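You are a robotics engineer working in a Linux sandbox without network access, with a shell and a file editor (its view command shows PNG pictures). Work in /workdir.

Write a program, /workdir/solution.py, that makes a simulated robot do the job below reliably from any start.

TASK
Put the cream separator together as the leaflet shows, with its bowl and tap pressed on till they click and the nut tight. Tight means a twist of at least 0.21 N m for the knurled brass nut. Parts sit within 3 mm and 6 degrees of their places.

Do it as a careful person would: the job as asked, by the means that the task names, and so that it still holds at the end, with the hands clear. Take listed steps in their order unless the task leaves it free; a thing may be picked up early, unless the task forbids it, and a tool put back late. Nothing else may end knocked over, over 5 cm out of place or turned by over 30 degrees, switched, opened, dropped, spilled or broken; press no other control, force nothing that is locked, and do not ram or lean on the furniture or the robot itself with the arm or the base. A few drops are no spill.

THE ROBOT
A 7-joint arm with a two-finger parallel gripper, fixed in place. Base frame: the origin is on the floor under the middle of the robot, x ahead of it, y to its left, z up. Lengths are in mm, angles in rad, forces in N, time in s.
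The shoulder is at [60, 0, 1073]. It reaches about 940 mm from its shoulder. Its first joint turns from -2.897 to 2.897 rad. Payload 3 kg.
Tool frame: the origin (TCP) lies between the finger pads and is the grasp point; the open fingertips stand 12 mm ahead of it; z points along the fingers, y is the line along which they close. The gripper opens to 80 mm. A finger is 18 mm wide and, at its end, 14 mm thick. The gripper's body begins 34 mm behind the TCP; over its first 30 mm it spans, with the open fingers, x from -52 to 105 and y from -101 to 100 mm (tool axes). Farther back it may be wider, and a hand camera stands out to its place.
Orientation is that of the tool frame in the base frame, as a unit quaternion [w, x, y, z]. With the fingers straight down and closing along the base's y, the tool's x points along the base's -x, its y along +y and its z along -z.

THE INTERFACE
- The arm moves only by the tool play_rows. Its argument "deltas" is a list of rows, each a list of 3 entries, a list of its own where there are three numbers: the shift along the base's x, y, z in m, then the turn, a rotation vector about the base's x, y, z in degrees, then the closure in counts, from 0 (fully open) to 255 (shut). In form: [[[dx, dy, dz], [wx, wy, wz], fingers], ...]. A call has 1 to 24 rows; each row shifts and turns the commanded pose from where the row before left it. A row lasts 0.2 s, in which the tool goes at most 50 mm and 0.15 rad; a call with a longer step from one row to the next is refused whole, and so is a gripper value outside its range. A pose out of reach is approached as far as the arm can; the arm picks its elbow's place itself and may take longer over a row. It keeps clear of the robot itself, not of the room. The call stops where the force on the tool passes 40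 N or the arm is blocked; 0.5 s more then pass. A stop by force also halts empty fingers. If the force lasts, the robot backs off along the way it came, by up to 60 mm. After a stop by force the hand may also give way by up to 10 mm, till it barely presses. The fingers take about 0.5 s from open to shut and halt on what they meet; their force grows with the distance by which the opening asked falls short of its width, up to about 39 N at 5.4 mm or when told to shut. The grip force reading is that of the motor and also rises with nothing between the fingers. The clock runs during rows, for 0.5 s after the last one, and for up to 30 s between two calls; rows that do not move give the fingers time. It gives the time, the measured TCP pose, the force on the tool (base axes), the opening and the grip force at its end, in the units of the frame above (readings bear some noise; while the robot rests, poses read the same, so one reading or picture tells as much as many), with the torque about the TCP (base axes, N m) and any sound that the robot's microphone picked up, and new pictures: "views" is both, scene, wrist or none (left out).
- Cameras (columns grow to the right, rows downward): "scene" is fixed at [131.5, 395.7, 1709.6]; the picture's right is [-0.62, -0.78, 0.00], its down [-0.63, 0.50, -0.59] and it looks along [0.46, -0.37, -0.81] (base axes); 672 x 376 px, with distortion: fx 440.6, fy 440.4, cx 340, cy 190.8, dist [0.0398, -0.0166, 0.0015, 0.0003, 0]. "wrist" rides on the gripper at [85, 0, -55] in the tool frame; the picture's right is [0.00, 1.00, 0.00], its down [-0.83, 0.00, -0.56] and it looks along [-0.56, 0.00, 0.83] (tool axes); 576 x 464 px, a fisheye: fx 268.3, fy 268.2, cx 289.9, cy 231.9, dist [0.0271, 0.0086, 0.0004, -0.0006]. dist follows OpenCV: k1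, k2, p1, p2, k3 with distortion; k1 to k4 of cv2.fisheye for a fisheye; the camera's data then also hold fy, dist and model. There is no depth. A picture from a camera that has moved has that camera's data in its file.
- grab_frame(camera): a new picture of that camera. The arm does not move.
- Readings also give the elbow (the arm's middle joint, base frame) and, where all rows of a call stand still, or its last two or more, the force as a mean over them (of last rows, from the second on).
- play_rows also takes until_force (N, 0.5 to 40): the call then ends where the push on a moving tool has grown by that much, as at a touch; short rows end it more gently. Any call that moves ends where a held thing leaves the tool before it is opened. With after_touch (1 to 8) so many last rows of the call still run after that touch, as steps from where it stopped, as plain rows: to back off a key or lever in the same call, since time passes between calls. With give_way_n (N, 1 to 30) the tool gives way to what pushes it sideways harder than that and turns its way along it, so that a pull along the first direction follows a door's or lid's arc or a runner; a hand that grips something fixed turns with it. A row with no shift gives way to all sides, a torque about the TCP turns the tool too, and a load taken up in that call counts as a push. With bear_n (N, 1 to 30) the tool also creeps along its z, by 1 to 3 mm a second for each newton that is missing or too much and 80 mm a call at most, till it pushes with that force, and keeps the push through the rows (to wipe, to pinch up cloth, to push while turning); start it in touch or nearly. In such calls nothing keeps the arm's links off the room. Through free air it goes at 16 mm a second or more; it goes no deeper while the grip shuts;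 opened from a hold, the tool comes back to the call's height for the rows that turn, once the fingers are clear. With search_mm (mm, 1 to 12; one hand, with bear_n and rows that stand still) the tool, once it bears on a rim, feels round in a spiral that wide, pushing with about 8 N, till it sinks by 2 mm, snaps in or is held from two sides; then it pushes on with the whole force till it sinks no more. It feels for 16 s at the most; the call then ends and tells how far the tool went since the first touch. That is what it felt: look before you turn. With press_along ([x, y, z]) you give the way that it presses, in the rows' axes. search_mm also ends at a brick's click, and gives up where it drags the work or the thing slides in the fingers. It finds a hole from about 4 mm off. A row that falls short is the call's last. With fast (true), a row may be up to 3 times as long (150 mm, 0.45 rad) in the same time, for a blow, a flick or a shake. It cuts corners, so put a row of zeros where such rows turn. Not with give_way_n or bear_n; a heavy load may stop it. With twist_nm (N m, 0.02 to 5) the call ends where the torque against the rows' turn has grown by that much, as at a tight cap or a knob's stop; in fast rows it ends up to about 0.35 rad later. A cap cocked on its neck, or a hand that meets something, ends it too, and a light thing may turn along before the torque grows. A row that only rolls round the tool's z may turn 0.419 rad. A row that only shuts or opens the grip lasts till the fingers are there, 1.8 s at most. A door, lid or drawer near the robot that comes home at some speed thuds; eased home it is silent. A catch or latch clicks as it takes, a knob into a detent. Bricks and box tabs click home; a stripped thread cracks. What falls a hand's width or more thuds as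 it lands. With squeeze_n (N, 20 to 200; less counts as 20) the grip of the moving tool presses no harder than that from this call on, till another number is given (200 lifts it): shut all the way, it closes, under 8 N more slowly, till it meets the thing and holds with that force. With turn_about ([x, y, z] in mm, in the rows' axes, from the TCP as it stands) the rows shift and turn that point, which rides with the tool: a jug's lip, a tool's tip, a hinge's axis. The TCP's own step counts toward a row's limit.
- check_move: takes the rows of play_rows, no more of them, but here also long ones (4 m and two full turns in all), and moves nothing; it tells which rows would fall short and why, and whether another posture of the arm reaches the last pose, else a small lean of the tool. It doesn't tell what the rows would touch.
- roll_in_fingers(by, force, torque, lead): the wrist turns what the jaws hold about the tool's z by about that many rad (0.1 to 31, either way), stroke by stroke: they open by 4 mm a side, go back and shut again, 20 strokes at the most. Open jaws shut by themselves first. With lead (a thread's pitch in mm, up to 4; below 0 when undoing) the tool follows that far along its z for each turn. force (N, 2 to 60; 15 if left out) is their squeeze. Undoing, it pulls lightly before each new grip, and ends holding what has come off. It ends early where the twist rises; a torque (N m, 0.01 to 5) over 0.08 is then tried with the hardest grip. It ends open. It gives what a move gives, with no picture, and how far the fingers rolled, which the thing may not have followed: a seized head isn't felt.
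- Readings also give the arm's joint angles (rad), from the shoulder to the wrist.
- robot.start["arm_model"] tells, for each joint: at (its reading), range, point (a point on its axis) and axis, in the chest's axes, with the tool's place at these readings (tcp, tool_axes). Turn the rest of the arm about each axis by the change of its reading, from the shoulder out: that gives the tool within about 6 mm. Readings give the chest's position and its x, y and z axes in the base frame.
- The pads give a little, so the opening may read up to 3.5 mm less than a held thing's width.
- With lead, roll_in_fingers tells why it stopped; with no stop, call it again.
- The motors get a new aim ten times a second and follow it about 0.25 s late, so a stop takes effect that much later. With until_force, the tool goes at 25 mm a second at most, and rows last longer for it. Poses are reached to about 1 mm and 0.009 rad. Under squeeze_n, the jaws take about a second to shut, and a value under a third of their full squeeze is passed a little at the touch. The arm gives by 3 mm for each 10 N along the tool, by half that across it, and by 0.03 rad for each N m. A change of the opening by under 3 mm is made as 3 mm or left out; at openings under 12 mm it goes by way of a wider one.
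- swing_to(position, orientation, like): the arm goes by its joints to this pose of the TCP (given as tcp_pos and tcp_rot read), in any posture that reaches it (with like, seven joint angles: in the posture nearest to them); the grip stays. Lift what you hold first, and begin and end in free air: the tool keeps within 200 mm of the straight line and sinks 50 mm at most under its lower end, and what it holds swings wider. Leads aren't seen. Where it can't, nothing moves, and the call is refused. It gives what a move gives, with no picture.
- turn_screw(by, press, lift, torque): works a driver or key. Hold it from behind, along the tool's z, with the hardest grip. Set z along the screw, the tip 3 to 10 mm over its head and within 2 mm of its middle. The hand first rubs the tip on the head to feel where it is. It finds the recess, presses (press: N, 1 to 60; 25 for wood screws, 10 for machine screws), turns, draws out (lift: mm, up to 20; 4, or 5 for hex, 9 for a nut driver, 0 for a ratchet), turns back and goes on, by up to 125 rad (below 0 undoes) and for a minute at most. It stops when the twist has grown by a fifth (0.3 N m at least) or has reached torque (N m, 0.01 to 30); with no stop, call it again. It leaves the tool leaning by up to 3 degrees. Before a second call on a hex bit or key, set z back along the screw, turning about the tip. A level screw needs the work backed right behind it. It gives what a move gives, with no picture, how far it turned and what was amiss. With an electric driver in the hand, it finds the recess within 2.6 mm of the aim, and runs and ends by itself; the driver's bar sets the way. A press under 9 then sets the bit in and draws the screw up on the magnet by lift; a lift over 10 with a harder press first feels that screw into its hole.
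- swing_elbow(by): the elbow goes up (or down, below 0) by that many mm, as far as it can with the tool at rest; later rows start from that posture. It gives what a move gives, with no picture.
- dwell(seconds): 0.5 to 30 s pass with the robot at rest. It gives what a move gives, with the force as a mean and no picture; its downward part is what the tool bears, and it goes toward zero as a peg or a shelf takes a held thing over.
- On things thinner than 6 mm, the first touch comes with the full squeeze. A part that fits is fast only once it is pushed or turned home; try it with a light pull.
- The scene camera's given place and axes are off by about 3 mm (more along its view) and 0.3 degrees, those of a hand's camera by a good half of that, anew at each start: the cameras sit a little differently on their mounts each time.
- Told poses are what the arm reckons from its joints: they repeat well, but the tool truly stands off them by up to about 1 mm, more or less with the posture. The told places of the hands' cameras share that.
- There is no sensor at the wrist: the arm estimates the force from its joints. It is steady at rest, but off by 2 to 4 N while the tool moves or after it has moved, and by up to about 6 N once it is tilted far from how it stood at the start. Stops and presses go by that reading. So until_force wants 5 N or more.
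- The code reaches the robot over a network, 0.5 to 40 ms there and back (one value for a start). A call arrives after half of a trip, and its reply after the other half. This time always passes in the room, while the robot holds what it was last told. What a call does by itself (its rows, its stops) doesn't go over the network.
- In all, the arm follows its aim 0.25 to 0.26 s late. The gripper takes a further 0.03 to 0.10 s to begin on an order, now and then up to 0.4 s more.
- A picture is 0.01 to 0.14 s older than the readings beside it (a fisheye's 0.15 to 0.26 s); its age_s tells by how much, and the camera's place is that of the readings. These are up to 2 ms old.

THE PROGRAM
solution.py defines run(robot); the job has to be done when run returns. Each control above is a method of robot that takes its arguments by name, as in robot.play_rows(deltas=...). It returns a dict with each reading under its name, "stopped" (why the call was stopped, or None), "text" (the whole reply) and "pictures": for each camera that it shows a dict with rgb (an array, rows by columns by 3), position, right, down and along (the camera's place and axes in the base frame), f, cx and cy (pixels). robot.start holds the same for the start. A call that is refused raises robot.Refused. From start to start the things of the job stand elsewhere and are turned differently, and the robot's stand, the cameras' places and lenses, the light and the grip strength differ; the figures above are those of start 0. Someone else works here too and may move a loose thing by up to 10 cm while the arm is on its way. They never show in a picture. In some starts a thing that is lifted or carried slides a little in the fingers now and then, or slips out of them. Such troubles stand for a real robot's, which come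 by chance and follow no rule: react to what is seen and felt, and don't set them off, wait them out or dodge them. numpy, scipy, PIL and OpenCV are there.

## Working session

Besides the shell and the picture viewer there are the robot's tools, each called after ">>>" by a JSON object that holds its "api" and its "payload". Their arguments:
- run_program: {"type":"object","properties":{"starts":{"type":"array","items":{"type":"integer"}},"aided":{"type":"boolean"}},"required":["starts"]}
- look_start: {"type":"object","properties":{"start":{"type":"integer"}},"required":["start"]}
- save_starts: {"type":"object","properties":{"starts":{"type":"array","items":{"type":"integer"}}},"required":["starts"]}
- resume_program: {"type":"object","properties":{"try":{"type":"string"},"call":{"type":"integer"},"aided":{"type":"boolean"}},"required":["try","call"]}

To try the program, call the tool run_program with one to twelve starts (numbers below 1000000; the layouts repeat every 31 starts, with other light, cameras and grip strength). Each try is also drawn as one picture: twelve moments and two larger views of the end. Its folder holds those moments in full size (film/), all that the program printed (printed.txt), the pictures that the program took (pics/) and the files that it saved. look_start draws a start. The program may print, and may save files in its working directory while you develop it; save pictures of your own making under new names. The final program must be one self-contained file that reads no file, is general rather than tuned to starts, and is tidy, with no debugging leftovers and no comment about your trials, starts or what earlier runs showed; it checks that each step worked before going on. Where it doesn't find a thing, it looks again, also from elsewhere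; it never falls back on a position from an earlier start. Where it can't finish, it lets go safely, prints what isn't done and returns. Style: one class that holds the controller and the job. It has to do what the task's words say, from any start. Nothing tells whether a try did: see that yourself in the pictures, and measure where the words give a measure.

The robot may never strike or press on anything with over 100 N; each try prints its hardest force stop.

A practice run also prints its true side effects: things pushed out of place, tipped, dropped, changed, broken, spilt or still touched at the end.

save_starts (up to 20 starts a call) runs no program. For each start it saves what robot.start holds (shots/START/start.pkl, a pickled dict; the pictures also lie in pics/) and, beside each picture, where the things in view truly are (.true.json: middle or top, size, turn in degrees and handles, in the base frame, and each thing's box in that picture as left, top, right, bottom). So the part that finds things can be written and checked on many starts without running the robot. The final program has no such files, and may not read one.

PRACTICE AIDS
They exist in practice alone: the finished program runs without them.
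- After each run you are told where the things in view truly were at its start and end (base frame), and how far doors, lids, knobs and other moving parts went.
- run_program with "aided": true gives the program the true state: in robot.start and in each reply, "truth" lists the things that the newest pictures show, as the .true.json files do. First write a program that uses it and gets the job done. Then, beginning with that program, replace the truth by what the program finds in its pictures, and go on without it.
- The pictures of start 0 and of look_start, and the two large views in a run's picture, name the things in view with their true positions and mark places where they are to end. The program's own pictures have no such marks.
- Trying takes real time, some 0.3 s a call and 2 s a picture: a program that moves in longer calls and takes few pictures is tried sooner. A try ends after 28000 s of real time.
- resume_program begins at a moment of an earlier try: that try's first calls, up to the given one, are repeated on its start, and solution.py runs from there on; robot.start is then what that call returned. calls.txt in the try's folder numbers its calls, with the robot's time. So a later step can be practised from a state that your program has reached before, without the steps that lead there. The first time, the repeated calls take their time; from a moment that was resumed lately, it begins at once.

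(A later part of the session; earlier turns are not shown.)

>>> {"api": "run_program", "payload": {"starts": [20,14,15,24,19,21,23,25]}}

```text
start 20: the program ran to its end; ended at 847 s after 400 calls; force stops 0; side effects: none; picture: runs/020_start20/film.png
truly, at the start (base frame, mm): white cone disc middle [218.0, 550.0, 779.0], turned -47.0 degrees; white cone disc middle [280.0, 482.0, 779.0], turned -47.0 degrees; white cone disc middle [343.0, 414.0, 779.0], turned -47.0 degrees; white cone disc middle [285.0, 612.0, 779.0], turned -47.0 degrees; white cone disc middle [348.0, 544.0, 779.0], turned -47.0 degrees; red top disc middle [410.0, 477.0, 784.0], turned -47.0 degrees; separator bowl hood middle [534.0, 584.0, 769.0], turned 102.0 degrees; blue skim milk spout middle [612.0, 226.0, 753.0], turned -68.0 degrees; yellow cream spout middle [760.0, 32.0, 753.0], turned -130.0 degrees; white float chamber middle [441.0, 325.0, 763.0], turned 150.0 degrees; orange float middle [706.0, 537.0, 751.0], turned 147.0 degrees; separator milk tank middle [914.0, 179.0, 785.0], turned 23.0 degrees; separator bowl base middle [505.0, 768.0, 777.0], turned 143.0 degrees; knurled brass nut middle [601.0, 648.0, 746.0], turned 68.0 degrees; black milk tap middle [454.0, 668.0, 794.0], turned -78.0 degrees; disc holder middle [314.0, 513.0, 768.0], turned -47.0 degrees
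truly, at the end (base frame, mm): separator bowl hood middle [622.0, 411.0, 878.0], turned 77.0 degrees; blue skim milk spout middle [593.0, 415.0, 875.0], turned -99.0 degrees; yellow cream spout middle [629.0, 374.0, 895.0], turned 10.0 degrees; white float chamber middle [282.0, 547.0, 809.0], turned 161.0 degrees; orange float middle [282.0, 545.0, 819.0], turned 83.0 degrees; separator milk tank middle [914.0, 179.0, 785.0], turned 23.0 degrees; separator bowl base middle [622.0, 410.0, 881.0], turned 173.0 degrees; knurled brass nut middle [622.0, 410.0, 913.0], turned -23.0 degrees; black milk tap middle [454.0, 668.0, 794.0], turned -78.0 degrees; cream separator crank middle [701.0, 490.0, 777.0], turned to 0.0 degrees (shut 0.0, open 360.0)
truly, parts that move: cream separator crank turns from 0 (shut) to 360 (open) degrees: 0 at the start, 0 to 0 on the way, 0 at the end
Trying again, as the hood isn't where it was.
Trying again, as the float doesn't sit as it should.
Trying again, as there is no room to take the float.
Trying again, as there is no room to take the float.
Trying again, as there is no room to take the float.
Trying again, as there is no room to take the float.
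Trying again, as there is no room to take the float.
Trying again, as there is no room to take the float.
Trying again, as there is no room to take the float.
Stopped, as the float couldn't be put on. Not put on: float, tank, tap

start 14: the program ran to its end; ended at 768 s after 354 calls; force stops 0; side effects: none; picture: runs/020_start14/film.png
truly, at the start (base frame, mm): white cone disc middle [268.0, 579.0, 779.0], turned -87.0 degrees; white cone disc middle [273.0, 487.0, 779.0], turned -87.0 degrees; white cone disc middle [278.0, 396.0, 779.0], turned -87.0 degrees; white cone disc middle [360.0, 585.0, 779.0], turned -87.0 degrees; white cone disc middle [365.0, 493.0, 779.0], turned -87.0 degrees; red top disc middle [370.0, 401.0, 784.0], turned -87.0 degrees; separator bowl hood middle [645.0, 251.0, 769.0], turned 160.0 degrees; blue skim milk spout middle [336.0, 49.0, 753.0], turned 92.0 degrees; yellow cream spout middle [296.0, -148.0, 753.0], turned 176.0 degrees; white float chamber middle [283.0, 275.0, 763.0], turned -87.0 degrees; orange float middle [592.0, 107.0, 751.0], turned -147.0 degrees; separator milk tank middle [516.0, -169.0, 785.0], turned -111.0 degrees; separator bowl base middle [595.0, 402.0, 777.0], turned -1.0 degrees; knurled brass nut middle [641.0, 480.0, 746.0], turned -111.0 degrees; black milk tap middle [581.0, 592.0, 794.0], turned -123.0 degrees; disc holder middle [319.0, 490.0, 768.0], turned -87.0 degrees
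truly, at the end (base frame, mm): blue skim milk spout middle [463.0, 224.0, 875.0], turned -146.0 degrees; yellow cream spout middle [460.0, 169.0, 895.0], turned -34.0 degrees; white float chamber middle [480.0, 199.0, 925.0], turned 114.0 degrees; separator milk tank middle [479.0, 199.0, 987.0], turned -50.0 degrees; black milk tap middle [479.0, 199.0, 1006.0], turned -133.0 degrees; cream separator crank middle [592.0, 200.0, 777.0], turned to 0.0 degrees (shut 0.0, open 360.0)
truly, parts that move: cream separator crank turns from 0 (shut) to 360 (open) degrees: 0 at the start, 0 to 0 on the way, 0 at the end
Trying again, as the blue spout isn't where it was.
The separator is together.

start 15: the program ran to its end; ended at 1066 s after 478 calls; force stops 0; side effects: none; picture: runs/020_start15/film.png
truly, at the start (base frame, mm): white cone disc middle [378.0, 602.0, 779.0], turned -119.0 degrees; white cone disc middle [333.0, 521.0, 779.0], turned -119.0 degrees; white cone disc middle [289.0, 441.0, 779.0], turned -119.0 degrees; white cone disc middle [458.0, 557.0, 779.0], turned -119.0 degrees; white cone disc middle [414.0, 477.0, 779.0], turned -119.0 degrees; red top disc middle [370.0, 396.0, 784.0], turned -119.0 degrees; separator bowl hood middle [637.0, 95.0, 769.0], turned -19.0 degrees; blue skim milk spout middle [327.0, 31.0, 753.0], turned 159.0 degrees; yellow cream spout middle [323.0, -214.0, 753.0], turned -178.0 degrees; white float chamber middle [340.0, 252.0, 763.0], turned -94.0 degrees; orange float middle [504.0, 54.0, 751.0], turned -25.0 degrees; separator milk tank middle [543.0, -126.0, 785.0], turned -100.0 degrees; separator bowl base middle [611.0, 325.0, 777.0], turned 160.0 degrees; knurled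 brass nut middle [444.0, 295.0, 746.0], turned 124.0 degrees; black milk tap middle [585.0, 641.0, 794.0], turned -69.0 degrees; disc holder middle [374.0, 499.0, 768.0], turned -119.0 degrees
truly, at the end (base frame, mm): separator bowl hood middle [480.0, 200.0, 878.0], turned 12.0 degrees; blue skim milk spout middle [464.0, 223.0, 875.0], turned -145.0 degrees; yellow cream spout middle [460.0, 170.0, 895.0], turned -36.0 degrees; white float chamber middle [519.0, 64.0, 763.0], turned -162.0 degrees; orange float middle [520.0, 63.0, 773.0], turned 136.0 degrees; separator milk tank middle [543.0, -126.0, 785.0], turned -100.0 degrees; separator bowl base middle [480.0, 200.0, 881.0], turned -1.0 degrees; knurled brass nut middle [480.0, 200.0, 913.0], turned -30.0 degrees; black milk tap middle [585.0, 641.0, 794.0], turned -69.0 degrees
truly, parts that move: cream separator crank turns from 0 (shut) to 360 (open) degrees: 0 at the start, 0 to 0 on the way, 0 at the end
Trying again, as the float doesn't sit as it should.
Trying again, as the float isn't to be seen.
Trying again, as the float isn't where it was.
Trying again, as the float isn't where it was.
Trying again, as the float isn't where it was.
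Trying again, as the float isn't where it was.
Trying again, as the float isn't where it was.
Trying again, as the float isn't to be seen.
Stopped, as the float couldn't be put on. Not put on: float, tank, tap

start 24: the program ran to its end; ended at 703 s after 354 calls; force stops 0; side effects: none; picture: runs/020_start24/film.png
truly, at the start (base frame, mm): white cone disc middle [357.0, 506.0, 779.0], turned -88.0 degrees; white cone disc middle [360.0, 414.0, 779.0], turned -88.0 degrees; white cone disc middle [363.0, 322.0, 779.0], turned -88.0 degrees; white cone disc middle [449.0, 508.0, 779.0], turned -88.0 degrees; white cone disc middle [452.0, 416.0, 779.0], turned -88.0 degrees; red top disc middle [454.0, 324.0, 784.0], turned -88.0 degrees; separator bowl hood middle [609.0, 340.0, 769.0], turned -158.0 degrees; blue skim milk spout middle [383.0, 15.0, 753.0], turned 176.0 degrees; yellow cream spout middle [343.0, -276.0, 753.0], turned -156.0 degrees; white float chamber middle [359.0, 192.0, 763.0], turned -99.0 degrees; orange float middle [676.0, 127.0, 751.0], turned 161.0 degrees; separator milk tank middle [591.0, -134.0, 785.0], turned 176.0 degrees; separator bowl base middle [790.0, 471.0, 777.0], turned -88.0 degrees; knurled brass nut middle [691.0, 365.0, 746.0], turned 95.0 degrees; black milk tap middle [605.0, 520.0, 794.0], turned -78.0 degrees; disc holder middle [406.0, 415.0, 768.0], turned -88.0 degrees
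truly, at the end (base frame, mm): blue skim milk spout middle [513.0, 174.0, 875.0], turned -145.0 degrees; yellow cream spout middle [509.0, 120.0, 895.0], turned -36.0 degrees; white float chamber middle [530.0, 149.0, 925.0], turned -69.0 degrees; separator milk tank middle [530.0, 149.0, 987.0], turned -143.0 degrees; black milk tap middle [530.0, 149.0, 1006.0], turned -109.0 degrees; cream separator crank middle [642.0, 150.0, 777.0], turned to 0.0 degrees (shut 0.0, open 360.0)
truly, parts that move: cream separator crank turns from 0 (shut) to 360 (open) degrees: 0 at the start, 0 to 0 on the way, 0 at the end
Trying again, as the hood slipped out of the fingers.
Trying again, as the hood slipped out of the fingers.
The separator is together.

start 19: the program ran to its end; ended at 701 s after 347 calls; force stops 0; side effects: none; picture: runs/020_start19/film.png
truly, at the start (base frame, mm): white cone disc middle [268.0, 686.0, 779.0], turned -86.0 degrees; white cone disc middle [275.0, 594.0, 779.0], turned -86.0 degrees; white cone disc middle [281.0, 502.0, 779.0], turned -86.0 degrees; white cone disc middle [360.0, 692.0, 779.0], turned -86.0 degrees; white cone disc middle [366.0, 600.0, 779.0], turned -86.0 degrees; red top disc middle [373.0, 509.0, 784.0], turned -86.0 degrees; separator bowl hood middle [592.0, 561.0, 769.0], turned 3.0 degrees; blue skim milk spout middle [342.0, 145.0, 753.0], turned 89.0 degrees; yellow cream spout middle [323.0, -42.0, 753.0], turned 177.0 degrees; white float chamber middle [321.0, 361.0, 763.0], turned 67.0 degrees; orange float middle [481.0, 95.0, 751.0], turned 93.0 degrees; separator milk tank middle [509.0, -70.0, 785.0], turned -93.0 degrees; separator bowl base middle [622.0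, 228.0, 777.0], turned -121.0 degrees; knurled brass nut middle [439.0, 781.0, 746.0], turned -20.0 degrees; black milk tap middle [558.0, 747.0, 794.0], turned -98.0 degrees; cream separator crank middle [592.0, 300.0, 777.0], turned to 0.0 degrees (shut 0.0, open 360.0)
truly, at the end (base frame, mm): blue skim milk spout middle [464.0, 324.0, 875.0], turned -145.0 degrees; yellow cream spout middle [459.0, 270.0, 895.0], turned -35.0 degrees; white float chamber middle [480.0, 300.0, 925.0], turned 97.0 degrees; separator milk tank middle [480.0, 300.0, 987.0], turned -33.0 degrees; black milk tap middle [480.0, 300.0, 1006.0], turned 111.0 degrees; cream separator crank middle [592.0, 300.0, 777.0], turned to 0.0 degrees (shut 0.0, open 360.0)
truly, parts that move: cream separator crank turns from 0 (shut) to 360 (open) degrees: 0 at the start, 0 to 0 on the way, 0 at the end
Trying again, as the tap slipped out of the fingers.
The separator is together.

start 21: the program ran to its end; ended at 641 s after 324 calls; force stops 0; side effects: none; picture: runs/020_start21/film.png
truly, at the start (base frame, mm): white cone disc middle [134.0, 549.0, 779.0], turned -36.0 degrees; white cone disc middle [209.0, 495.0, 779.0], turned -36.0 degrees; white cone disc middle [284.0, 441.0, 779.0], turned -36.0 degrees; white cone disc middle [188.0, 623.0, 779.0], turned -36.0 degrees; white cone disc middle [263.0, 570.0, 779.0], turned -36.0 degrees; red top disc middle [337.0, 516.0, 784.0], turned -36.0 degrees; separator bowl hood middle [418.0, 599.0, 769.0], turned -63.0 degrees; blue skim milk spout middle [581.0, 219.0, 753.0], turned 136.0 degrees; yellow cream spout middle [765.0, 20.0, 753.0], turned 45.0 degrees; white float chamber middle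 [405.0, 290.0, 763.0], turned -131.0 degrees; orange float middle [712.0, 302.0, 751.0], turned 148.0 degrees; separator milk tank middle [858.0, 194.0, 785.0], turned -48.0 degrees; separator bowl base middle [529.0, 641.0, 777.0], turned -133.0 degrees; knurled brass nut middle [505.0, 549.0, 746.0], turned 118.0 degrees; black milk tap middle [421.0, 827.0, 794.0], turned -46.0 degrees; disc holder middle [236.0, 532.0, 768.0], turned -36.0 degrees
truly, at the end (base frame, mm): blue skim milk spout middle [522.0, 415.0, 875.0], turned -99.0 degrees; yellow cream spout middle [557.0, 374.0, 895.0], turned 8.0 degrees; white float chamber middle [551.0, 410.0, 925.0], turned -81.0 degrees; separator milk tank middle [551.0, 410.0, 987.0], turned -18.0 degrees; black milk tap middle [551.0, 410.0, 1006.0], turned 164.0 degrees; cream separator crank middle [631.0, 489.0, 777.0], turned to 0.0 degrees (shut 0.0, open 360.0)
truly, parts that move: cream separator crank turns from 0 (shut) to 360 (open) degrees: 0 at the start, 0 to 0 on the way, 0 at the end
The separator is together.

start 23: the program ran to its end; ended at 815 s after 428 calls; force stops 0; side effects: none; picture: runs/020_start23/film.png
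truly, at the start (base frame, mm): white cone disc middle [248.0, 572.0, 779.0], turned -50.0 degrees; white cone disc middle [306.0, 501.0, 779.0], turned -50.0 degrees; white cone disc middle [365.0, 431.0, 779.0], turned -50.0 degrees; white cone disc middle [318.0, 631.0, 779.0], turned -50.0 degrees; white cone disc middle [377.0, 560.0, 779.0], turned -50.0 degrees; red top disc middle [436.0, 490.0, 784.0], turned -50.0 degrees; separator bowl hood middle [623.0, 564.0, 769.0], turned 32.0 degrees; blue skim milk spout middle [636.0, 162.0, 753.0], turned 172.0 degrees; yellow cream spout middle [810.0, -47.0, 753.0], turned 109.0 degrees; white float chamber middle [465.0, 340.0, 763.0], turned -42.0 degrees; orange float middle [759.0, 452.0, 751.0], turned 136.0 degrees; separator milk tank middle [937.0, 184.0, 785.0], turned -131.0 degrees; separator bowl base middle [482.0, 674.0, 777.0], turned -121.0 degrees; knurled brass nut middle [538.0, 608.0, 746.0], turned -4.0 degrees; black milk tap middle [387.0, 743.0, 794.0], turned -47.0 degrees; disc holder middle [342.0, 531.0, 768.0], turned -50.0 degrees
truly, at the end (base frame, mm): blue skim milk spout middle [594.0, 413.0, 875.0], turned -98.0 degrees; yellow cream spout middle [630.0, 374.0, 895.0], turned 10.0 degrees; white float chamber middle [625.0, 409.0, 925.0], turned -66.0 degrees; separator milk tank middle [625.0, 409.0, 987.0], turned -156.0 degrees; black milk tap middle [625.0, 409.0, 1006.0], turned -67.0 degrees; cream separator crank middle [701.0, 490.0, 777.0], turned to 0.0 degrees (shut 0.0, open 360.0)
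truly, parts that move: cream separator crank turns from 0 (shut) to 360 (open) degrees: 0 at the start, 0 to 0 on the way, 0 at the end
Trying again, as the arm was stopped on its way.
Trying again, as the base slipped out of the fingers.
Trying again, as the tank doesn't sit as it should.
The separator is together.

start 25: the program ran to its end; ended at 703 s after 370 calls; force stops 0; side effects: none; picture: runs/020_start25/film.png
truly, at the start (base frame, mm): white cone disc middle [99.0, 485.0, 779.0], turned -44.0 degrees; white cone disc middle [166.0, 421.0, 779.0], turned -44.0 degrees; white cone disc middle [232.0, 357.0, 779.0], turned -44.0 degrees; white cone disc middle [163.0, 551.0, 779.0], turned -44.0 degrees; white cone disc middle [229.0, 487.0, 779.0], turned -44.0 degrees; red top disc middle [296.0, 423.0, 784.0], turned -44.0 degrees; separator bowl hood middle [394.0, 718.0, 769.0], turned -133.0 degrees; blue skim milk spout middle [531.0, 143.0, 753.0], turned -123.0 degrees; yellow cream spout middle [649.0, -46.0, 753.0], turned 41.0 degrees; white float chamber middle [409.0, 307.0, 763.0], turned -159.0 degrees; orange float middle [713.0, 255.0, 751.0], turned -40.0 degrees; separator milk tank middle [824.0, 69.0, 785.0], turned 35.0 degrees; separator bowl base middle [503.0, 578.0, 777.0], turned -3.0 degrees; knurled brass nut middle [357.0, 523.0, 746.0], turned 29.0 degrees; black milk tap middle [266.0, 586.0, 794.0], turned -37.0 degrees; cream separator crank middle [631.0, 419.0, 777.0], turned to 0.0 degrees (shut 0.0, open 360.0)
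truly, at the end (base frame, mm): blue skim milk spout middle [524.0, 344.0, 875.0], turned -99.0 degrees; yellow cream spout middle [558.0, 303.0, 895.0], turned 10.0 degrees; white float chamber middle [551.0, 339.0, 925.0], turned -89.0 degrees; separator milk tank middle [550.0, 339.0, 987.0], turned 73.0 degrees; black milk tap middle [550.0, 339.0, 1006.0], turned -67.0 degrees; cream separator crank middle [631.0, 419.0, 777.0], turned to 0.0 degrees (shut 0.0, open 360.0)
truly, parts that move: cream separator crank turns from 0 (shut) to 360 (open) degrees: 0 at the start, 0 to 0 on the way, 0 at the end
Trying again, as the base slipped out of the fingers.
Trying again, as the arm was stopped on its way.
Trying again, as the nut slipped out of the fingers.
The separator is together.
```

```bash
cd /workdir && sed -n '/install float/,$p' runs/020_start20/log.txt | cut -c1-210 | head -75
```

```text
install float
 grasp float cost 0 tilt 0 q [0.22, 0.62, 0.0, 2.08, -0.0, 0.44, -0.3]
pick float
   310 629.4 play_1 [621.1, 410.3, 995.6] F[-0.5, 0.9, -1.3] Tz-0.05 w22.3 g0 q[0.6, 0.52, 0.04, 1.53, -0.02, 1.09, -0.4] 
 grasp float cost 0 tilt 0 q [0.22, 0.62, 0.0, 2.08, -0.0, 0.44, -0.3]
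   311 636.9 swing [622.7, 125.7, 996.3] F[0.5, 0.7, -0.9] Tz0.08 w22.3 g0 q[0.23, 0.17, -0.01, 2.06, 0.0, 0.92, -0.3] 
   312 639.2 play_5 [622.8, 125.7, 809.0] F[-0.6, 0.6, 0.4] Tz0.08 w22.3 g0 q[0.22, 0.51, -0.0, 2.11, 0.0, 0.52, -0.3] 
   313 639.9 play_1 [622.9, 125.7, 809.0] F[-0.5, 0.6, 0.4] Tz0.08 w22.3 g0 q[0.22, 0.51, -0.0, 2.11, 0.0, 0.52, -0.3] 
 fit ['float']  n313 0.77 at [622.4 126.7 740. ] d [-0.4  1.1  0. ] rot [0. 0. 0.] tilt 0.0
take float
   314 640.7 play_1 [622.6, 127.0, 808.9] F[-0.6, 0.2, 0.4] Tz0.07 w22.3 g0 q[0.22, 0.51, -0.0, 2.11, 0.0, 0.52, -0.3] 
   315 643.2 play_10 [622.7, 127.0, 762.8] F[-0.4, 0.8, 2.0] Tz0.10 w22.3 g0 q[0.22, 0.62, 0.0, 2.08, 0.0, 0.44, -0.3] 
   316 644.2 play_1 [622.7, 127.0, 762.8] F[-0.3, 0.9, 2.3] Tz0.09 w10.8 g39 q[0.22, 0.62, 0.0, 2.08, 0.0, 0.44, -0.3] 
   317 645.5 play_3 [622.2, 126.7, 809.5] F[0.5, 0.0, -1.1] Tz-0.08 w10.8 g39 q[0.22, 0.51, 0.0, 2.11, 0.0, 0.52, -0.3] 
   318 646.2 play_1 [622.4, 126.8, 809.4] F[0.5, 0.2, -1.4] Tz-0.08 w10.8 g39 q[0.22, 0.51, 0.0, 2.11, 0.0, 0.52, -0.3] 
 fit ['float'] held n318 0.73 at [621.9 126.7 787. ] d [-0.   0.3  0.4] rot [ 0. -0. -0.] tilt 0.0
 fit ['float'] held n318 0.73 at [621.9 126.7 787. ] d [-0.   0.3  0.4] rot [ 0.  -0.2  0. ] tilt 0.2
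seat float
   319 648.2 play_5 [621.6, 127.2, 1019.7] F[0.1, 0.5, -1.9] Tz0.12 w10.8 g39 q[0.21, 0.14, 0.01, 2.03, -0.0, 0.98, -0.3] 
   320 650.5 swing [623.3, 409.8, 1020.3] F[0.2, 1.3, -0.7] Tz0.01 w10.8 g39 q[0.61, 0.5, 0.03, 1.49, -0.01, 1.15, -0.32] 
   321 652.0 play_1 [622.7, 411.0, 990.7] F[-0.4, 1.0, 1.1] Tz0.03 w10.8 g39 q[0.61, 0.53, 0.03, 1.52, -0.02, 1.09, -0.32] 
lower float
   322 653.5 play_3 [622.8, 411.3, 966.3] F[0.2, 0.6, 1.0] Tz0.05 w10.8 g39 q[0.61, 0.56, 0.03, 1.55, -0.02, 1.04, -0.32] 
   323 654.2 play_1 [622.7, 411.3, 966.5] F[0.1, 0.3, 0.9] Tz0.04 w10.8 g39 q[0.61, 0.56, 0.03, 1.55, -0.02, 1.04, -0.32] 
 fit ['float'] held n323 0.77 at [622.2 411.  944.2] d [0.  0.1 0.1] rot [ 0.  0. -0.] tilt 0.2
 fit ['float'] held n323 0.77 at [622.2 411.  944.2] d [0.  0.1 0.1] rot [0.1 0.2 0. ] tilt 0.4
   324 655.1 play_1 [622.5, 411.3, 966.6] F[-0.2, 0.1, 0.5] Tz0.03 w10.8 g39 q[0.61, 0.55, 0.03, 1.56, -0.02, 1.03, -0.32] 
   325 656.8 play_6 [622.8, 411.7, 946.8] F[-0.4, -0.6, 5.6] Tz0.18 w10.8 g39 q[0.61, 0.58, 0.03, 1.57, -0.02, 0.99, -0.32] 
release float
   326 658.2 play_1 [622.8, 411.5, 947.3] F[0.4, -0.1, 2.0] Tz0.14 w21.7 g0 q[0.61, 0.57, 0.03, 1.58, -0.02, 0.98, -0.32] 
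   327 659.3 play_3 [622.4, 411.2, 988.8] F[-0.6, 0.0, -1.8] Tz0.02 w21.4 g0 q[0.6, 0.53, 0.04, 1.54, -0.02, 1.07, -0.32] 
   328 660.0 play_1 [622.4, 411.3, 988.7] F[-0.6, -0.1, -1.5] Tz0.02 w21.4 g0 q[0.6, 0.53, 0.04, 1.54, -0.02, 1.07, -0.32] 
 fit ['float']  n328 0.07 at [621.9 410.2 923.4] d [-0.3 -0.8 -0.6] rot [ 0.1  0.  -0. ] tilt 0.1
   329 660.8 play_1 [622.5, 411.4, 1013.0] F[0.8, 1.3, -1.3] Tz-0.03 w21.4 g0 q[0.6, 0.51, 0.04, 1.51, -0.02, 1.12, -0.32] 
   330 661.5 play_1 [622.5, 411.3, 1014.1] F[1.2, 0.9, -1.2] Tz-0.07 w21.4 g0 q[0.6, 0.51, 0.04, 1.51, -0.02, 1.12, -0.32] 
 fit ['float']  n330 0.08 at [623.2 414.4 926.5] d [1.  3.4 2.5] rot [ 0.1 -0.5  0. ] tilt 0.6
   331 662.4 play_1 [622.5, 411.3, 1014.1] F[1.1, 1.0, -1.3] Tz-0.06 w21.4 g0 q[0.6, 0.51, 0.04, 1.51, -0.02, 1.12, -0.32] 
 fit ['float']  n331 0.11 at [624.6 418.3 930.6] d [2.4 7.3 6.6] rot [ 0.3 -0.8 -0.1] tilt 0.9
!! seat: LookupError("the float doesn't sit as it should")
   332 663.2 play_1 [622.5, 411.4, 1043.4] F[-0.5, 0.7, -2.2] Tz0.05 w21.4 g0 q[0.6, 0.48, 0.04, 1.46, -0.02, 1.19, -0.32] 
   333 663.9 play_1 [622.5, 411.5, 1043.9] F[-0.7, 0.5, -1.5] Tz0.01 w21.4 g0 q[0.6, 0.48, 0.04, 1.46, -0.02, 1.19, -0.32] 
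mend float
   334 665.0 play_3 [622.5, 411.6, 991.4] F[0.1, 0.6, -0.6] Tz-0.07 w21.4 g0 q[0.6, 0.53, 0.04, 1.53, -0.03, 1.08, -0.32] 
   335 665.7 play_1 [622.5, 411.7, 991.9] F[0.2, 0.9, -0.7] Tz-0.08 w21.4 g0 q[0.6, 0.53, 0.04, 1.53, -0.03, 1.08, -0.32] 
 fit ['float']  n335 0.09 at [622.5 411.9 924.5] d [0.3 0.9 0.5] rot [-0.2  0.2  0. ] tilt 0.3
   336 666.7 play_1 [622.7, 411.7, 1017.0] F[-0.5, -0.1, -1.2] Tz0.01 w21.4 g0 q[0.6, 0.51, 0.04, 1.5, -0.03, 1.14, -0.32] 
   337 667.4 play_1 [622.7, 411.7, 1017.1] F[-0.4, 0.0, -1.4] Tz0.00 w21.4 g0 q[0.6, 0.51, 0.04, 1.5, -0.03, 1.14, -0.32] 
 fit ['float']  n337 0.09 at [626.3 414.5 928.1] d [4.1 3.5 4.1] rot [0.7 0.  0. ] tilt 0.7
   338 668.3 play_1 [622.7, 411.7, 1017.0] F[-0.5, -0.1, -1.5] Tz0.02 w21.4 g0 q[0.6, 0.51, 0.04, 1.5, -0.03, 1.14, -0.32] 
 fit ['float']  n338 0.12 at [627.3 418.  932. ] d [5.1 7.  8. ] rot [-0.3 -1.8 -0.2] tilt 1.8
find_parts 
   339 670.2 swing [274.2, 534.5, 1080.1] F[0.6, 0.9, 0.4] Tz0.14 w21.8 g0 q[1.12, 0.08, 0.07, 1.95, -0.0, 1.12, 0.01] heard: thud
   340 670.9 play_1 [274.6, 534.5, 1080.0] F[0.7, 0.7, 0.4] Tz0.15 w21.8 g0 q[1.12, 0.08, 0.07, 1.95, -0.0, 1.12, 0.0] 
   341 673.5 swing [652.9, 63.5, 1080.2] F[-0.6, 1.0, 0.3] Tz0.04 w21.8 g0 q[0.1, 0.14, 0.0, 1.86, 0.0, 1.14, -0.0] 
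   342 674.2 play_1 [652.8, 63.7, 1080.2] F[-0.6, 1.0, 0.3] Tz0.04 w21.8 g0 q[0.1, 0.14, 0.0, 1.86, 0.0, 1.14, -0.0] 
   343 676.1 swing [500.9, 322.2, 1080.1] F[0.2, -0.3, 0.4] Tz-0.03 w21.8 g0 q[0.37, -0.01, 0.26, 2.06, 0.0, 1.1, -0.0] 
   344 676.8 play_1 [501.0, 322.1, 1080.1] F[0.4, 0.0, 0.1] Tz-0.04 w21.8 g0 q[0.37, -0.01, 0.26, 2.05, 0.0, 1.1, -0.0] 
 grasp float cost 1416 tilt 29 q [0.66, 1.22, 1.0, 1.5, -1.3, 1.55, -0.33]
 grasp float cost 1411 tilt 29 q [0.66, 1.22, 1.0, 1.5, -1.3, 1.55, -0.33]
pick float
   345 687.4 play_1 [501.0, 322.1, 1080.1] F[0.3, -0.2, 0.2] Tz-0.03 w21.8 g0 q[0.37, -0.01, 0.26, 2.05, 0.0, 1.1, -0.0] 
 grasp float cost 1416 tilt 29 q [0.66, 1.22, 1.0, 1.5, -1.3, 1.55, -0.33]
!! pick: LookupError('there is no room to take the float')
   346 691.8 play_1 [501.2, 321.9, 1110.0] F[0.6, 1.6, 0.7] Tz-0.02 w21.8 g0 q[0.36, -0.03, 0.26, 2.0, 0.01, 1.17, -0.0] 
   347 692.5 play_1 [501.2, 322.1, 1110.1] F[0.5, 1.7, 0.9] Tz-0.03 w21.8 g0 q[0.36, -0.03, 0.26, 2.0, 0.01, 1.17, -0.0] 
find_parts 
   348 694.7 swing [274.3, 534.6, 1080.4] F[-0.2, 1.5, -0.3] Tz-0.01 w21.8 g0 q[1.11, 0.08, 0.08, 1.95, -0.01, 1.12, 0.01] 
   349 695.5 play_1 [274.1, 534.7, 1080.3] F[-0.2, 1.4, -0.2] Tz-0.01 w21.8 g0 q[1.11, 0.08, 0.08, 1.95, -0.01, 1.12, 0.01] 
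   350 698.0 swing [652.8, 63.5, 1079.9] F[0.8, 1.5, 0.3] Tz-0.01 w21.8 g0 q[0.12, 0.14, -0.01, 1.87, 0.0, 1.14, 0.0] 
   351 698.7 play_1 [653.0, 64.0, 1080.1] F[0.5, 1.2, 0.0] Tz-0.04 w21.8 g0 q[0.12, 0.14, -0.01, 1.86, 0.0, 1.14, 0.0] 
   352 700.6 swing [500.6, 322.3, 1080.2] F[-0.4, 0.1, -0.5] Tz-0.08 w21.8 g0 q[0.38, -0.01, 0.25, 2.06, 0.0, 1.09, -0.0] 
   353 701.3 play_1 [500.9, 322.2, 1080.2] F[-0.3, -0.2, -0.3] Tz-0.08 w21.8 g0 q[0.38, -0.01, 0.25, 2.06, 0.0, 1.09, -0.0] 
 grasp float cost 1416 tilt 29 q [0.66, 1.22, 1.0, 1.5, -1.3, 1.55, -0.33]
 grasp float cost 1411 tilt 29 q [0.66, 1.22, 1.0, 1.5, -1.3, 1.55, -0.33]
pick float
```

```bash
cd /workdir && sed -n '/install float/,$p' runs/020_start15/log.txt | cut -c1-190 | head -75
```

```text
install float
 grasp float cost 29 tilt 0 q [-0.52, 0.5, 0.5, 2.47, -0.81, 0.32, -1.91]
pick float
   313 708.1 play_1 [480.9, 200.0, 995.2] F[-1.4, -0.9, -0.8] Tz-0.10 w21.8 g0 q[0.44, -0.14, 0.0, 2.44, -0.0, 0.84, -0.35] 
 grasp float cost 29 tilt 0 q [-0.52, 0.5, 0.5, 2.47, -0.81, 0.32, -1.91]
   314 714.3 swing [505.1, 54.3, 995.9] F[-0.1, 1.4, 1.7] Tz0.02 w21.8 g0 q[-0.76, -0.3, 0.88, 2.49, 0.31, 0.87, -2.73] 
   315 715.9 play_5 [505.3, 55.1, 809.6] F[-1.4, -0.3, -0.8] Tz-0.11 w21.8 g0 q[-0.67, 0.37, 0.69, 2.52, -0.63, 0.4, -2.04] 
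   316 716.6 play_1 [504.7, 54.8, 808.4] F[-1.0, -0.1, 1.3] Tz-0.18 w21.8 g0 q[-0.67, 0.37, 0.68, 2.52, -0.63, 0.4, -2.04] 
 fit ['float']  n316 0.76 at [504.4  54.3 740. ] d [-0.4 -0.2  0. ] rot [0. 0. 0.] tilt 0.0
take float
   317 719.2 play_10 [505.1, 54.5, 762.9] F[-0.4, -0.6, 3.2] Tz-0.20 w21.8 g0 q[-0.53, 0.5, 0.51, 2.47, -0.81, 0.33, -1.91] 
   318 720.1 play_1 [505.1, 54.5, 763.0] F[-0.7, -0.4, 3.3] Tz-0.20 w10.9 g37 q[-0.53, 0.5, 0.51, 2.47, -0.81, 0.33, -1.91] 
   319 721.6 play_3 [505.0, 54.2, 808.5] F[-0.7, 0.4, 0.5] Tz-0.03 w10.9 g37 q[-0.67, 0.37, 0.68, 2.52, -0.63, 0.4, -2.04] 
   320 722.3 play_1 [504.9, 54.4, 808.2] F[-0.9, 0.6, 0.4] Tz-0.03 w10.9 g37 q[-0.67, 0.37, 0.68, 2.52, -0.63, 0.4, -2.04] 
 fit ['float'] held n320 0.78 at [505.   54.6 785.8] d [-0.5 -0.7  0.6] rot [-0.2  0.   0. ] tilt 0.2
 fit ['float'] held n320 0.78 at [505.1  54.6 786.1] d [-0.5 -0.8  0.9] rot [-0.6 -0.4  0. ] tilt 0.7
seat float
   321 724.5 play_5 [505.3, 54.7, 1020.0] F[-1.1, -1.5, 0.9] Tz-0.10 w10.9 g37 q[-0.81, -0.37, 0.91, 2.45, 0.36, 0.96, -2.77] 
   322 728.4 swing [480.2, 200.3, 1020.0] F[-2.0, -1.4, -0.5] Tz-0.04 w10.9 g37 q[0.42, -0.18, 0.02, 2.42, 0.01, 0.91, -0.44] 
   323 729.1 play_1 [480.9, 200.5, 990.8] F[-2.3, -0.3, 0.5] Tz0.01 w10.9 g38 q[0.42, -0.13, 0.02, 2.45, 0.01, 0.83, -0.44] 
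lower float
   324 730.6 play_3 [480.8, 200.5, 966.1] F[-1.6, -0.6, 2.0] Tz-0.02 w10.9 g37 q[0.42, -0.09, 0.02, 2.47, 0.01, 0.76, -0.44] 
   325 731.3 play_1 [480.9, 200.6, 966.3] F[-1.5, -0.6, 1.9] Tz-0.02 w10.9 g37 q[0.42, -0.09, 0.02, 2.47, 0.01, 0.76, -0.44] 
 fit ['float'] held n325 0.74 at [480.8 200.5 944.4] d [-0.2  0.   0.5] rot [-0.1  0.  -0. ] tilt 0.1
 fit ['float'] held n325 0.75 at [480.8 200.4 944.5] d [-0.3 -0.   0.5] rot [-0.3 -0.1  0. ] tilt 0.2
   326 732.2 play_1 [480.9, 200.6, 966.3] F[-1.6, -0.9, 2.2] Tz-0.07 w10.9 g37 q[0.42, -0.09, 0.02, 2.47, 0.01, 0.76, -0.43] 
   327 734.1 play_6 [481.4, 200.1, 946.7] F[-1.3, -0.6, 1.7] Tz0.00 w10.9 g37 q[0.42, -0.05, 0.03, 2.49, 0.01, 0.7, -0.43] stopped in row 6: touch
release float
   328 735.0 play_1 [481.4, 200.1, 946.7] F[-1.5, -0.5, 1.3] Tz0.00 w21.6 g0 q[0.42, -0.05, 0.03, 2.49, 0.01, 0.7, -0.43] 
   329 736.2 play_3 [480.6, 200.0, 992.6] F[-3.5, 0.3, 0.2] Tz0.00 w21.6 g0 q[0.41, -0.14, 0.03, 2.45, 0.02, 0.83, -0.44] 
   330 736.9 play_1 [480.7, 200.1, 992.4] F[-3.6, 0.7, 0.3] Tz-0.01 w21.6 g0 q[0.41, -0.14, 0.03, 2.45, 0.02, 0.83, -0.44] 
 fit ['float']  n330 0.06 at [480.6 200.2 924.1] d [-0.3 -0.   0.1] rot [ 0.1 -0.1 -0. ] tilt 0.1
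   331 737.7 play_1 [480.4, 199.8, 1017.9] F[-2.8, 0.9, -1.2] Tz0.01 w21.6 g0 q[0.41, -0.18, 0.03, 2.42, 0.02, 0.9, -0.44] 
   332 738.5 play_1 [480.4, 199.8, 1017.6] F[-2.8, 1.0, -1.1] Tz0.02 w21.6 g0 q[0.41, -0.18, 0.03, 2.42, 0.02, 0.9, -0.44] 
 fit ['float']  n332 0.07 at [483.1 200.2 923.4] d [ 2.2 -0.  -0.6] rot [-0.2  1.  -0. ] tilt 1.0
   333 739.3 play_1 [480.4, 199.8, 1017.6] F[-2.8, 0.9, -1.1] Tz0.02 w21.6 g0 q[0.41, -0.18, 0.03, 2.42, 0.02, 0.9, -0.44] 
 fit ['float']  n333 0.12 at [484.5 204.3 934. ] d [ 3.6  4.  10. ] rot [ 3.  -2.4  0. ] tilt 3.9
!! seat: LookupError("the float doesn't sit as it should")
   334 740.1 play_1 [480.0, 199.8, 1046.9] F[-1.4, 0.4, 0.2] Tz-0.04 w21.6 g0 q[0.41, -0.22, 0.03, 2.38, 0.02, 0.98, -0.44] 
   335 740.9 play_1 [480.3, 199.9, 1047.1] F[-1.3, 1.1, 0.1] Tz-0.03 w21.6 g0 q[0.41, -0.22, 0.03, 2.38, 0.02, 0.98, -0.44] 
mend float
   336 742.0 play_3 [480.2, 200.7, 991.6] F[-1.6, 0.4, 2.2] Tz0.03 w21.6 g0 q[0.41, -0.14, 0.03, 2.45, 0.02, 0.83, -0.43] 
   337 742.7 play_1 [480.1, 200.7, 991.7] F[-1.5, 0.4, 2.1] Tz0.03 w21.6 g0 q[0.41, -0.14, 0.03, 2.45, 0.02, 0.83, -0.43] 
 fit ['float']  n337 0.06 at [480.6 200.  924. ] d [-0.3 -0.2  0. ] rot [ 0.1 -0.1  0. ] tilt 0.2
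   338 743.7 play_1 [480.0, 200.7, 1016.6] F[-1.6, -0.2, 0.2] Tz-0.06 w21.6 g0 q[0.41, -0.18, 0.04, 2.42, 0.01, 0.9, -0.43] 
   339 744.4 play_1 [480.0, 200.7, 1016.2] F[-2.1, -0.7, -0.4] Tz0.00 w21.6 g0 q[0.41, -0.18, 0.04, 2.42, 0.01, 0.9, -0.43] 
 fit ['float']  n339 0.09 at [484.1 204.8 926.4] d [3.2 4.6 2.4] rot [-0.9  1.1 -0. ] tilt 1.4
   340 745.2 play_1 [480.0, 200.7, 1016.2] F[-2.1, -0.8, -0.4] Tz0.00 w21.6 g0 q[0.41, -0.18, 0.04, 2.42, 0.01, 0.9, -0.43] 
 fit ['float']  n340 0.08 at [490.4 204.  929.2] d [9.5 3.8 5.2] rot [ 1.  -1.7 -0. ] tilt 2.0
find_parts 
   341 747.1 swing [263.9, 320.5, 1079.4] F[-1.5, -0.2, 1.8] Tz-0.06 w21.6 g0 q[0.98, -0.52, 0.02, 2.57, 0.0, 1.1, -0.0] 
   342 747.8 play_1 [264.8, 320.1, 1080.1] F[-0.9, 0.3, 1.1] Tz-0.06 w21.6 g0 q[0.98, -0.52, 0.02, 2.57, 0.01, 1.1, -0.01] 
   343 750.5 swing [438.8, -30.1, 1080.0] F[-0.4, -0.4, -1.3] Tz-0.02 w21.6 g0 q[-0.08, -0.53, -0.0, 2.57, -0.0, 1.1, 0.0] 
   344 751.2 play_1 [438.8, -30.2, 1079.5] F[-0.7, 0.1, -0.9] Tz0.00 w21.6 g0 q[-0.08, -0.53, -0.0, 2.57, -0.0, 1.1, 0.0] 
   345 753.1 swing [403.2, 163.5, 1079.6] F[-3.4, -1.6, -1.2] Tz-0.09 w21.6 g0 q[0.43, -0.53, 0.02, 2.57, 0.0, 1.09, -0.0] 
   346 753.8 play_1 [403.2, 163.7, 1079.8] F[-2.9, -2.7, -0.3] Tz-0.05 w21.6 g0 q[0.43, -0.53, 0.02, 2.57, 0.01, 1.09, -0.0] 
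   347 760.8 swing [480.8, 199.9, 1079.3] F[-2.8, -1.1, -0.4] Tz-0.04 w21.6 g0 q[0.46, -0.25, -0.02, 2.32, -0.01, 1.07, -3.14] 
   348 761.5 play_1 [480.8, 199.9, 1079.3] F[-2.8, -1.1, -0.4] Tz-0.04 w21.6 g0 q[0.46, -0.25, -0.02, 2.32, -0.01, 1.07, -3.14] 
   349 765.6 swing [356.0, 358.7, 1079.7] F[-2.0, -1.4, -0.2] Tz0.00 w21.6 g0 q[0.86, -0.25, 0.02, 2.33, 0.01, 1.07, -2.62] 
   350 766.4 play_1 [356.4, 358.3, 1079.5] F[-1.9, -1.2, -0.3] Tz-0.02 w21.6 g0 q[0.86, -0.25, 0.02, 2.33, 0.01, 1.07, -2.62] 
   351 775.2 swing [525.8, 3.5, 1079.6] F[0.6, 0.8, 1.2] Tz-0.07 w21.8 g0 q[-0.03, -0.25, 0.03, 2.32, 0.01, 1.07, 1.74] heard: thud
   352 775.9 play_1 [525.8, 3.6, 1079.7] F[0.6, 0.8, 1.2] Tz-0.07 w21.8 g0 q[-0.03, -0.25, 0.03, 2.32, 0.01, 1.07, 1.74] 
   353 783.3 swing [155.5, 368.3, 1079.8] F[-1.5, -1.3, 1.1] Tz-0.06 w21.8 g0 q[1.27, -0.53, 0.04, 2.57, 0.02, 1.1, -0.54] 
   354 784.0 play_1 [155.7, 368.3, 1079.8] F[-1.4, -1.3, 1.1] Tz-0.07 w21.8 g0 q[1.27, -0.53, 0.04, 2.57, 0.02, 1.1, -0.54] 
   355 788.4 play_1 [155.2, 367.4, 1110.8] F[-1.8, -0.1, -1.5] Tz-0.12 w21.8 g0 q[1.29, -0.55, 0.02, 2.51, 0.01, 1.18, -0.53] 
   356 789.2 play_1 [155.5, 367.4, 1110.3] F[-1.1, -0.2, -1.3] Tz-0.11 w21.8 g0 q[1.29, -0.55, 0.02, 2.51, 0.01, 1.18, -0.53] 
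find_parts 
   357 790.7 swing [264.7, 319.9, 1079.4] F[-1.7, 0.7, 1.0] Tz0.00 w21.8 g0 q[1.0, -0.52, 0.0, 2.57, 0.0, 1.1, 0.0] 
   358 791.5 play_1 [264.2, 320.2, 1079.7] F[-1.7, 0.6, 0.9] Tz0.00 w21.8 g0 q[1.0, -0.53, 0.0, 2.57, 0.0, 1.1, 0.0] 
   359 794.0 swing [439.1, -30.6, 1079.9] F[-2.8, 0.1, 1.0] Tz0.01 w21.8 g0 q[-0.07, -0.52, -0.01, 2.57, -0.0, 1.1, 0.0] 
   360 794.8 play_1 [439.1, -30.2, 1080.0] F[-3.0, 0.4, 1.9] Tz0.01 w21.8 g0 q[-0.07, -0.52, -0.01, 2.57, -0.0, 1.1, 0.0] 
   361 796.5 swing [403.2, 164.3, 1080.1] F[-2.1, -1.7, 0.9] Tz-0.04 w21.8 g0 q[0.44, -0.52, 0.01, 2.57, 0.0, 1.1, -0.0] 
   362 797.2 play_1 [403.4, 163.8, 1080.2] F[-2.0, -1.8, 0.9] Tz-0.05 w21.8 g0 q[0.43, -0.52, 0.01, 2.57, 0.01, 1.1, -0.01] 
   363 803.7 swing [480.5, 200.3, 1080.3] F[-1.2, -0.8, -0.2] Tz0.04 w21.8 g0 q[0.49, -0.25, -0.04, 2.32, -0.01, 1.07, -3.13] 
   364 804.4 play_1 [480.5, 200.2, 1080.4] F[-1.2, -0.8, -0.2] Tz0.05 w21.8 g0 q[0.49, -0.25, -0.04, 2.32, -0.01, 1.07, -3.13] 
```

```bash
cd /workdir && RAW=1 Z=5 SZ=450 C=3 python3 vf.py 020_start20:323,328,330 020_start15:325,330,332; for r in 019_start7 019_start13 019_start17 019_start18 020_start14 020_start24 020_start19 020_start21 020_start23 020_start25; do sed -n '/install float/,$p' runs/$r/log.txt | grep -A2 -B1 -m1 "release float" | cut -c1-110; done
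```

```text
   327 629.7 play_6 [585.8, 445.5, 948.3] F[-1.3, 2.2, 5.1] Tz-0.08 w10.5 g45 q[0.69, 0.46, 0.0, 1.81, 0.09, 0
release float
   328 630.9 play_1 [585.9, 445.3, 948.2] F[-0.3, 2.1, 0.5] Tz-0.09 w21.4 g0 q[0.69, 0.46, 0.0, 1.81, 0.09, 0.
   329 632.0 play_3 [585.1, 445.7, 991.8] F[1.2, 0.7, -0.1] Tz-0.18 w21.4 g0 q[0.69, 0.4, 0.01, 1.78, 0.08, 0.
   331 622.2 play_6 [623.6, 411.2, 947.2] F[-1.6, 0.7, 0.3] Tz0.05 w10.6 g36 q[0.61, 0.58, 0.02, 1.56, -0.01, 
release float
   332 623.1 play_1 [623.6, 411.2, 947.6] F[-1.6, 0.1, 1.2] Tz0.03 w21.6 g0 q[0.61, 0.58, 0.02, 1.56, -0.01, 1
   333 624.3 play_3 [622.7, 411.0, 993.1] F[-1.8, -0.6, -0.4] Tz-0.04 w21.6 g0 q[0.61, 0.53, 0.02, 1.52, -0.01
   361 765.6 play_6 [680.4, -200.2, 946.8] F[-1.9, -0.5, 6.2] Tz-0.06 w10.7 g37 q[-0.3, 0.44, -0.01, 1.79, 0.0
release float
   362 766.9 play_1 [680.4, -200.2, 946.8] F[-0.4, -0.7, 0.5] Tz-0.06 w21.8 g0 q[-0.3, 0.44, -0.01, 1.79, 0.01
   363 768.1 play_3 [680.4, -200.3, 989.0] F[-1.0, -0.6, -0.3] Tz-0.02 w21.8 g0 q[-0.3, 0.39, -0.01, 1.75, 0.0
   274 554.6 play_6 [481.4, 200.8, 947.3] F[1.0, -1.2, 1.5] Tz0.15 w10.6 g32 q[0.42, -0.05, 0.02, 2.48, 0.0, 0
release float
   275 555.5 play_1 [481.0, 200.6, 947.3] F[1.6, -1.0, 1.1] Tz0.20 w21.6 g0 q[0.42, -0.05, 0.02, 2.48, 0.0, 0.
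   276 556.7 play_3 [480.4, 200.3, 993.2] F[0.8, -0.5, -1.6] Tz-0.02 w21.6 g0 q[0.42, -0.14, 0.03, 2.44, 0.0, 
   307 704.1 play_6 [479.9, 200.4, 949.5] F[-0.8, 1.3, 0.8] Tz0.09 w10.7 g39 q[0.42, -0.12, 0.02, 2.63, 0.13, 
release float
   308 704.8 play_1 [479.9, 200.4, 949.4] F[-0.8, 1.2, 0.2] Tz0.08 w21.8 g0 q[0.42, -0.12, 0.02, 2.63, 0.13, 0
   309 705.9 play_3 [479.5, 200.6, 995.2] F[-0.1, 1.8, -3.0] Tz-0.26 w21.8 g0 q[0.41, -0.22, 0.03, 2.6, 0.11, 
   308 639.8 play_6 [526.1, 145.3, 953.3] F[1.8, 0.5, 1.6] Tz0.03 w10.0 g42 q[0.34, -0.07, -0.0, 2.59, 1.08, 0
release float
   309 640.7 play_1 [526.2, 145.2, 953.2] F[1.8, 0.2, 2.2] Tz0.20 w22.0 g0 q[0.34, -0.07, -0.01, 2.59, 1.08, 0
   310 641.9 play_3 [525.9, 144.6, 998.8] F[0.7, 1.0, 1.4] Tz-0.06 w22.0 g0 q[0.3, -0.19, 0.0, 2.6, 0.86, 0.4,
   296 632.9 play_6 [479.3, 299.9, 947.2] F[1.3, -2.2, 1.9] Tz0.00 w10.8 g32 q[0.57, 0.08, 0.05, 2.33, -0.0, 0
release float
   297 633.8 play_1 [479.3, 299.9, 947.2] F[1.2, -2.3, 1.3] Tz0.02 w21.9 g0 q[0.57, 0.08, 0.05, 2.33, -0.0, 0.
   298 634.9 play_3 [478.6, 299.8, 993.4] F[0.6, -1.5, -1.5] Tz-0.18 w21.9 g0 q[0.57, -0.0, 0.05, 2.29, 0.0, 0
   276 572.2 play_6 [551.7, 410.1, 948.4] F[-2.1, -1.7, 5.8] Tz-0.21 w10.6 g34 q[0.7, 0.52, 0.03, 1.63, -0.1, 
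release float
   277 573.6 play_1 [551.7, 410.1, 948.5] F[-0.7, -0.8, 0.8] Tz-0.19 w21.6 g0 q[0.7, 0.52, 0.03, 1.63, -0.1, 1
   278 574.7 play_3 [551.4, 409.7, 990.5] F[-1.6, 2.4, 0.7] Tz-0.16 w21.6 g0 q[0.69, 0.47, 0.03, 1.59, -0.1, 1
   334 688.4 play_6 [622.9, 411.5, 946.4] F[0.5, 0.2, 4.3] Tz0.08 w10.6 g45 q[0.61, 0.58, 0.02, 1.56, -0.02, 1
release float
   335 689.7 play_1 [623.1, 411.6, 946.9] F[1.1, 2.2, -0.3] Tz0.03 w21.2 g0 q[0.61, 0.58, 0.02, 1.56, -0.02, 1
   336 690.9 play_3 [622.7, 411.0, 988.3] F[1.6, -0.6, -2.2] Tz-0.08 w21.6 g0 q[0.61, 0.53, 0.03, 1.52, -0.02,
   323 641.5 play_6 [552.2, 340.9, 949.4] F[-4.2, -1.6, 3.3] Tz0.06 w10.7 g34 q[0.63, 0.53, 0.04, 1.6, -0.19, 
release float
   324 642.9 play_1 [552.3, 340.9, 949.4] F[-3.3, -0.5, -2.7] Tz0.06 w21.6 g0 q[0.63, 0.53, 0.04, 1.6, -0.19, 
   325 644.0 play_3 [552.0, 340.7, 992.4] F[-2.6, -0.3, -3.6] Tz0.01 w21.6 g0 q[0.63, 0.48, 0.04, 1.56, -0.18,
```

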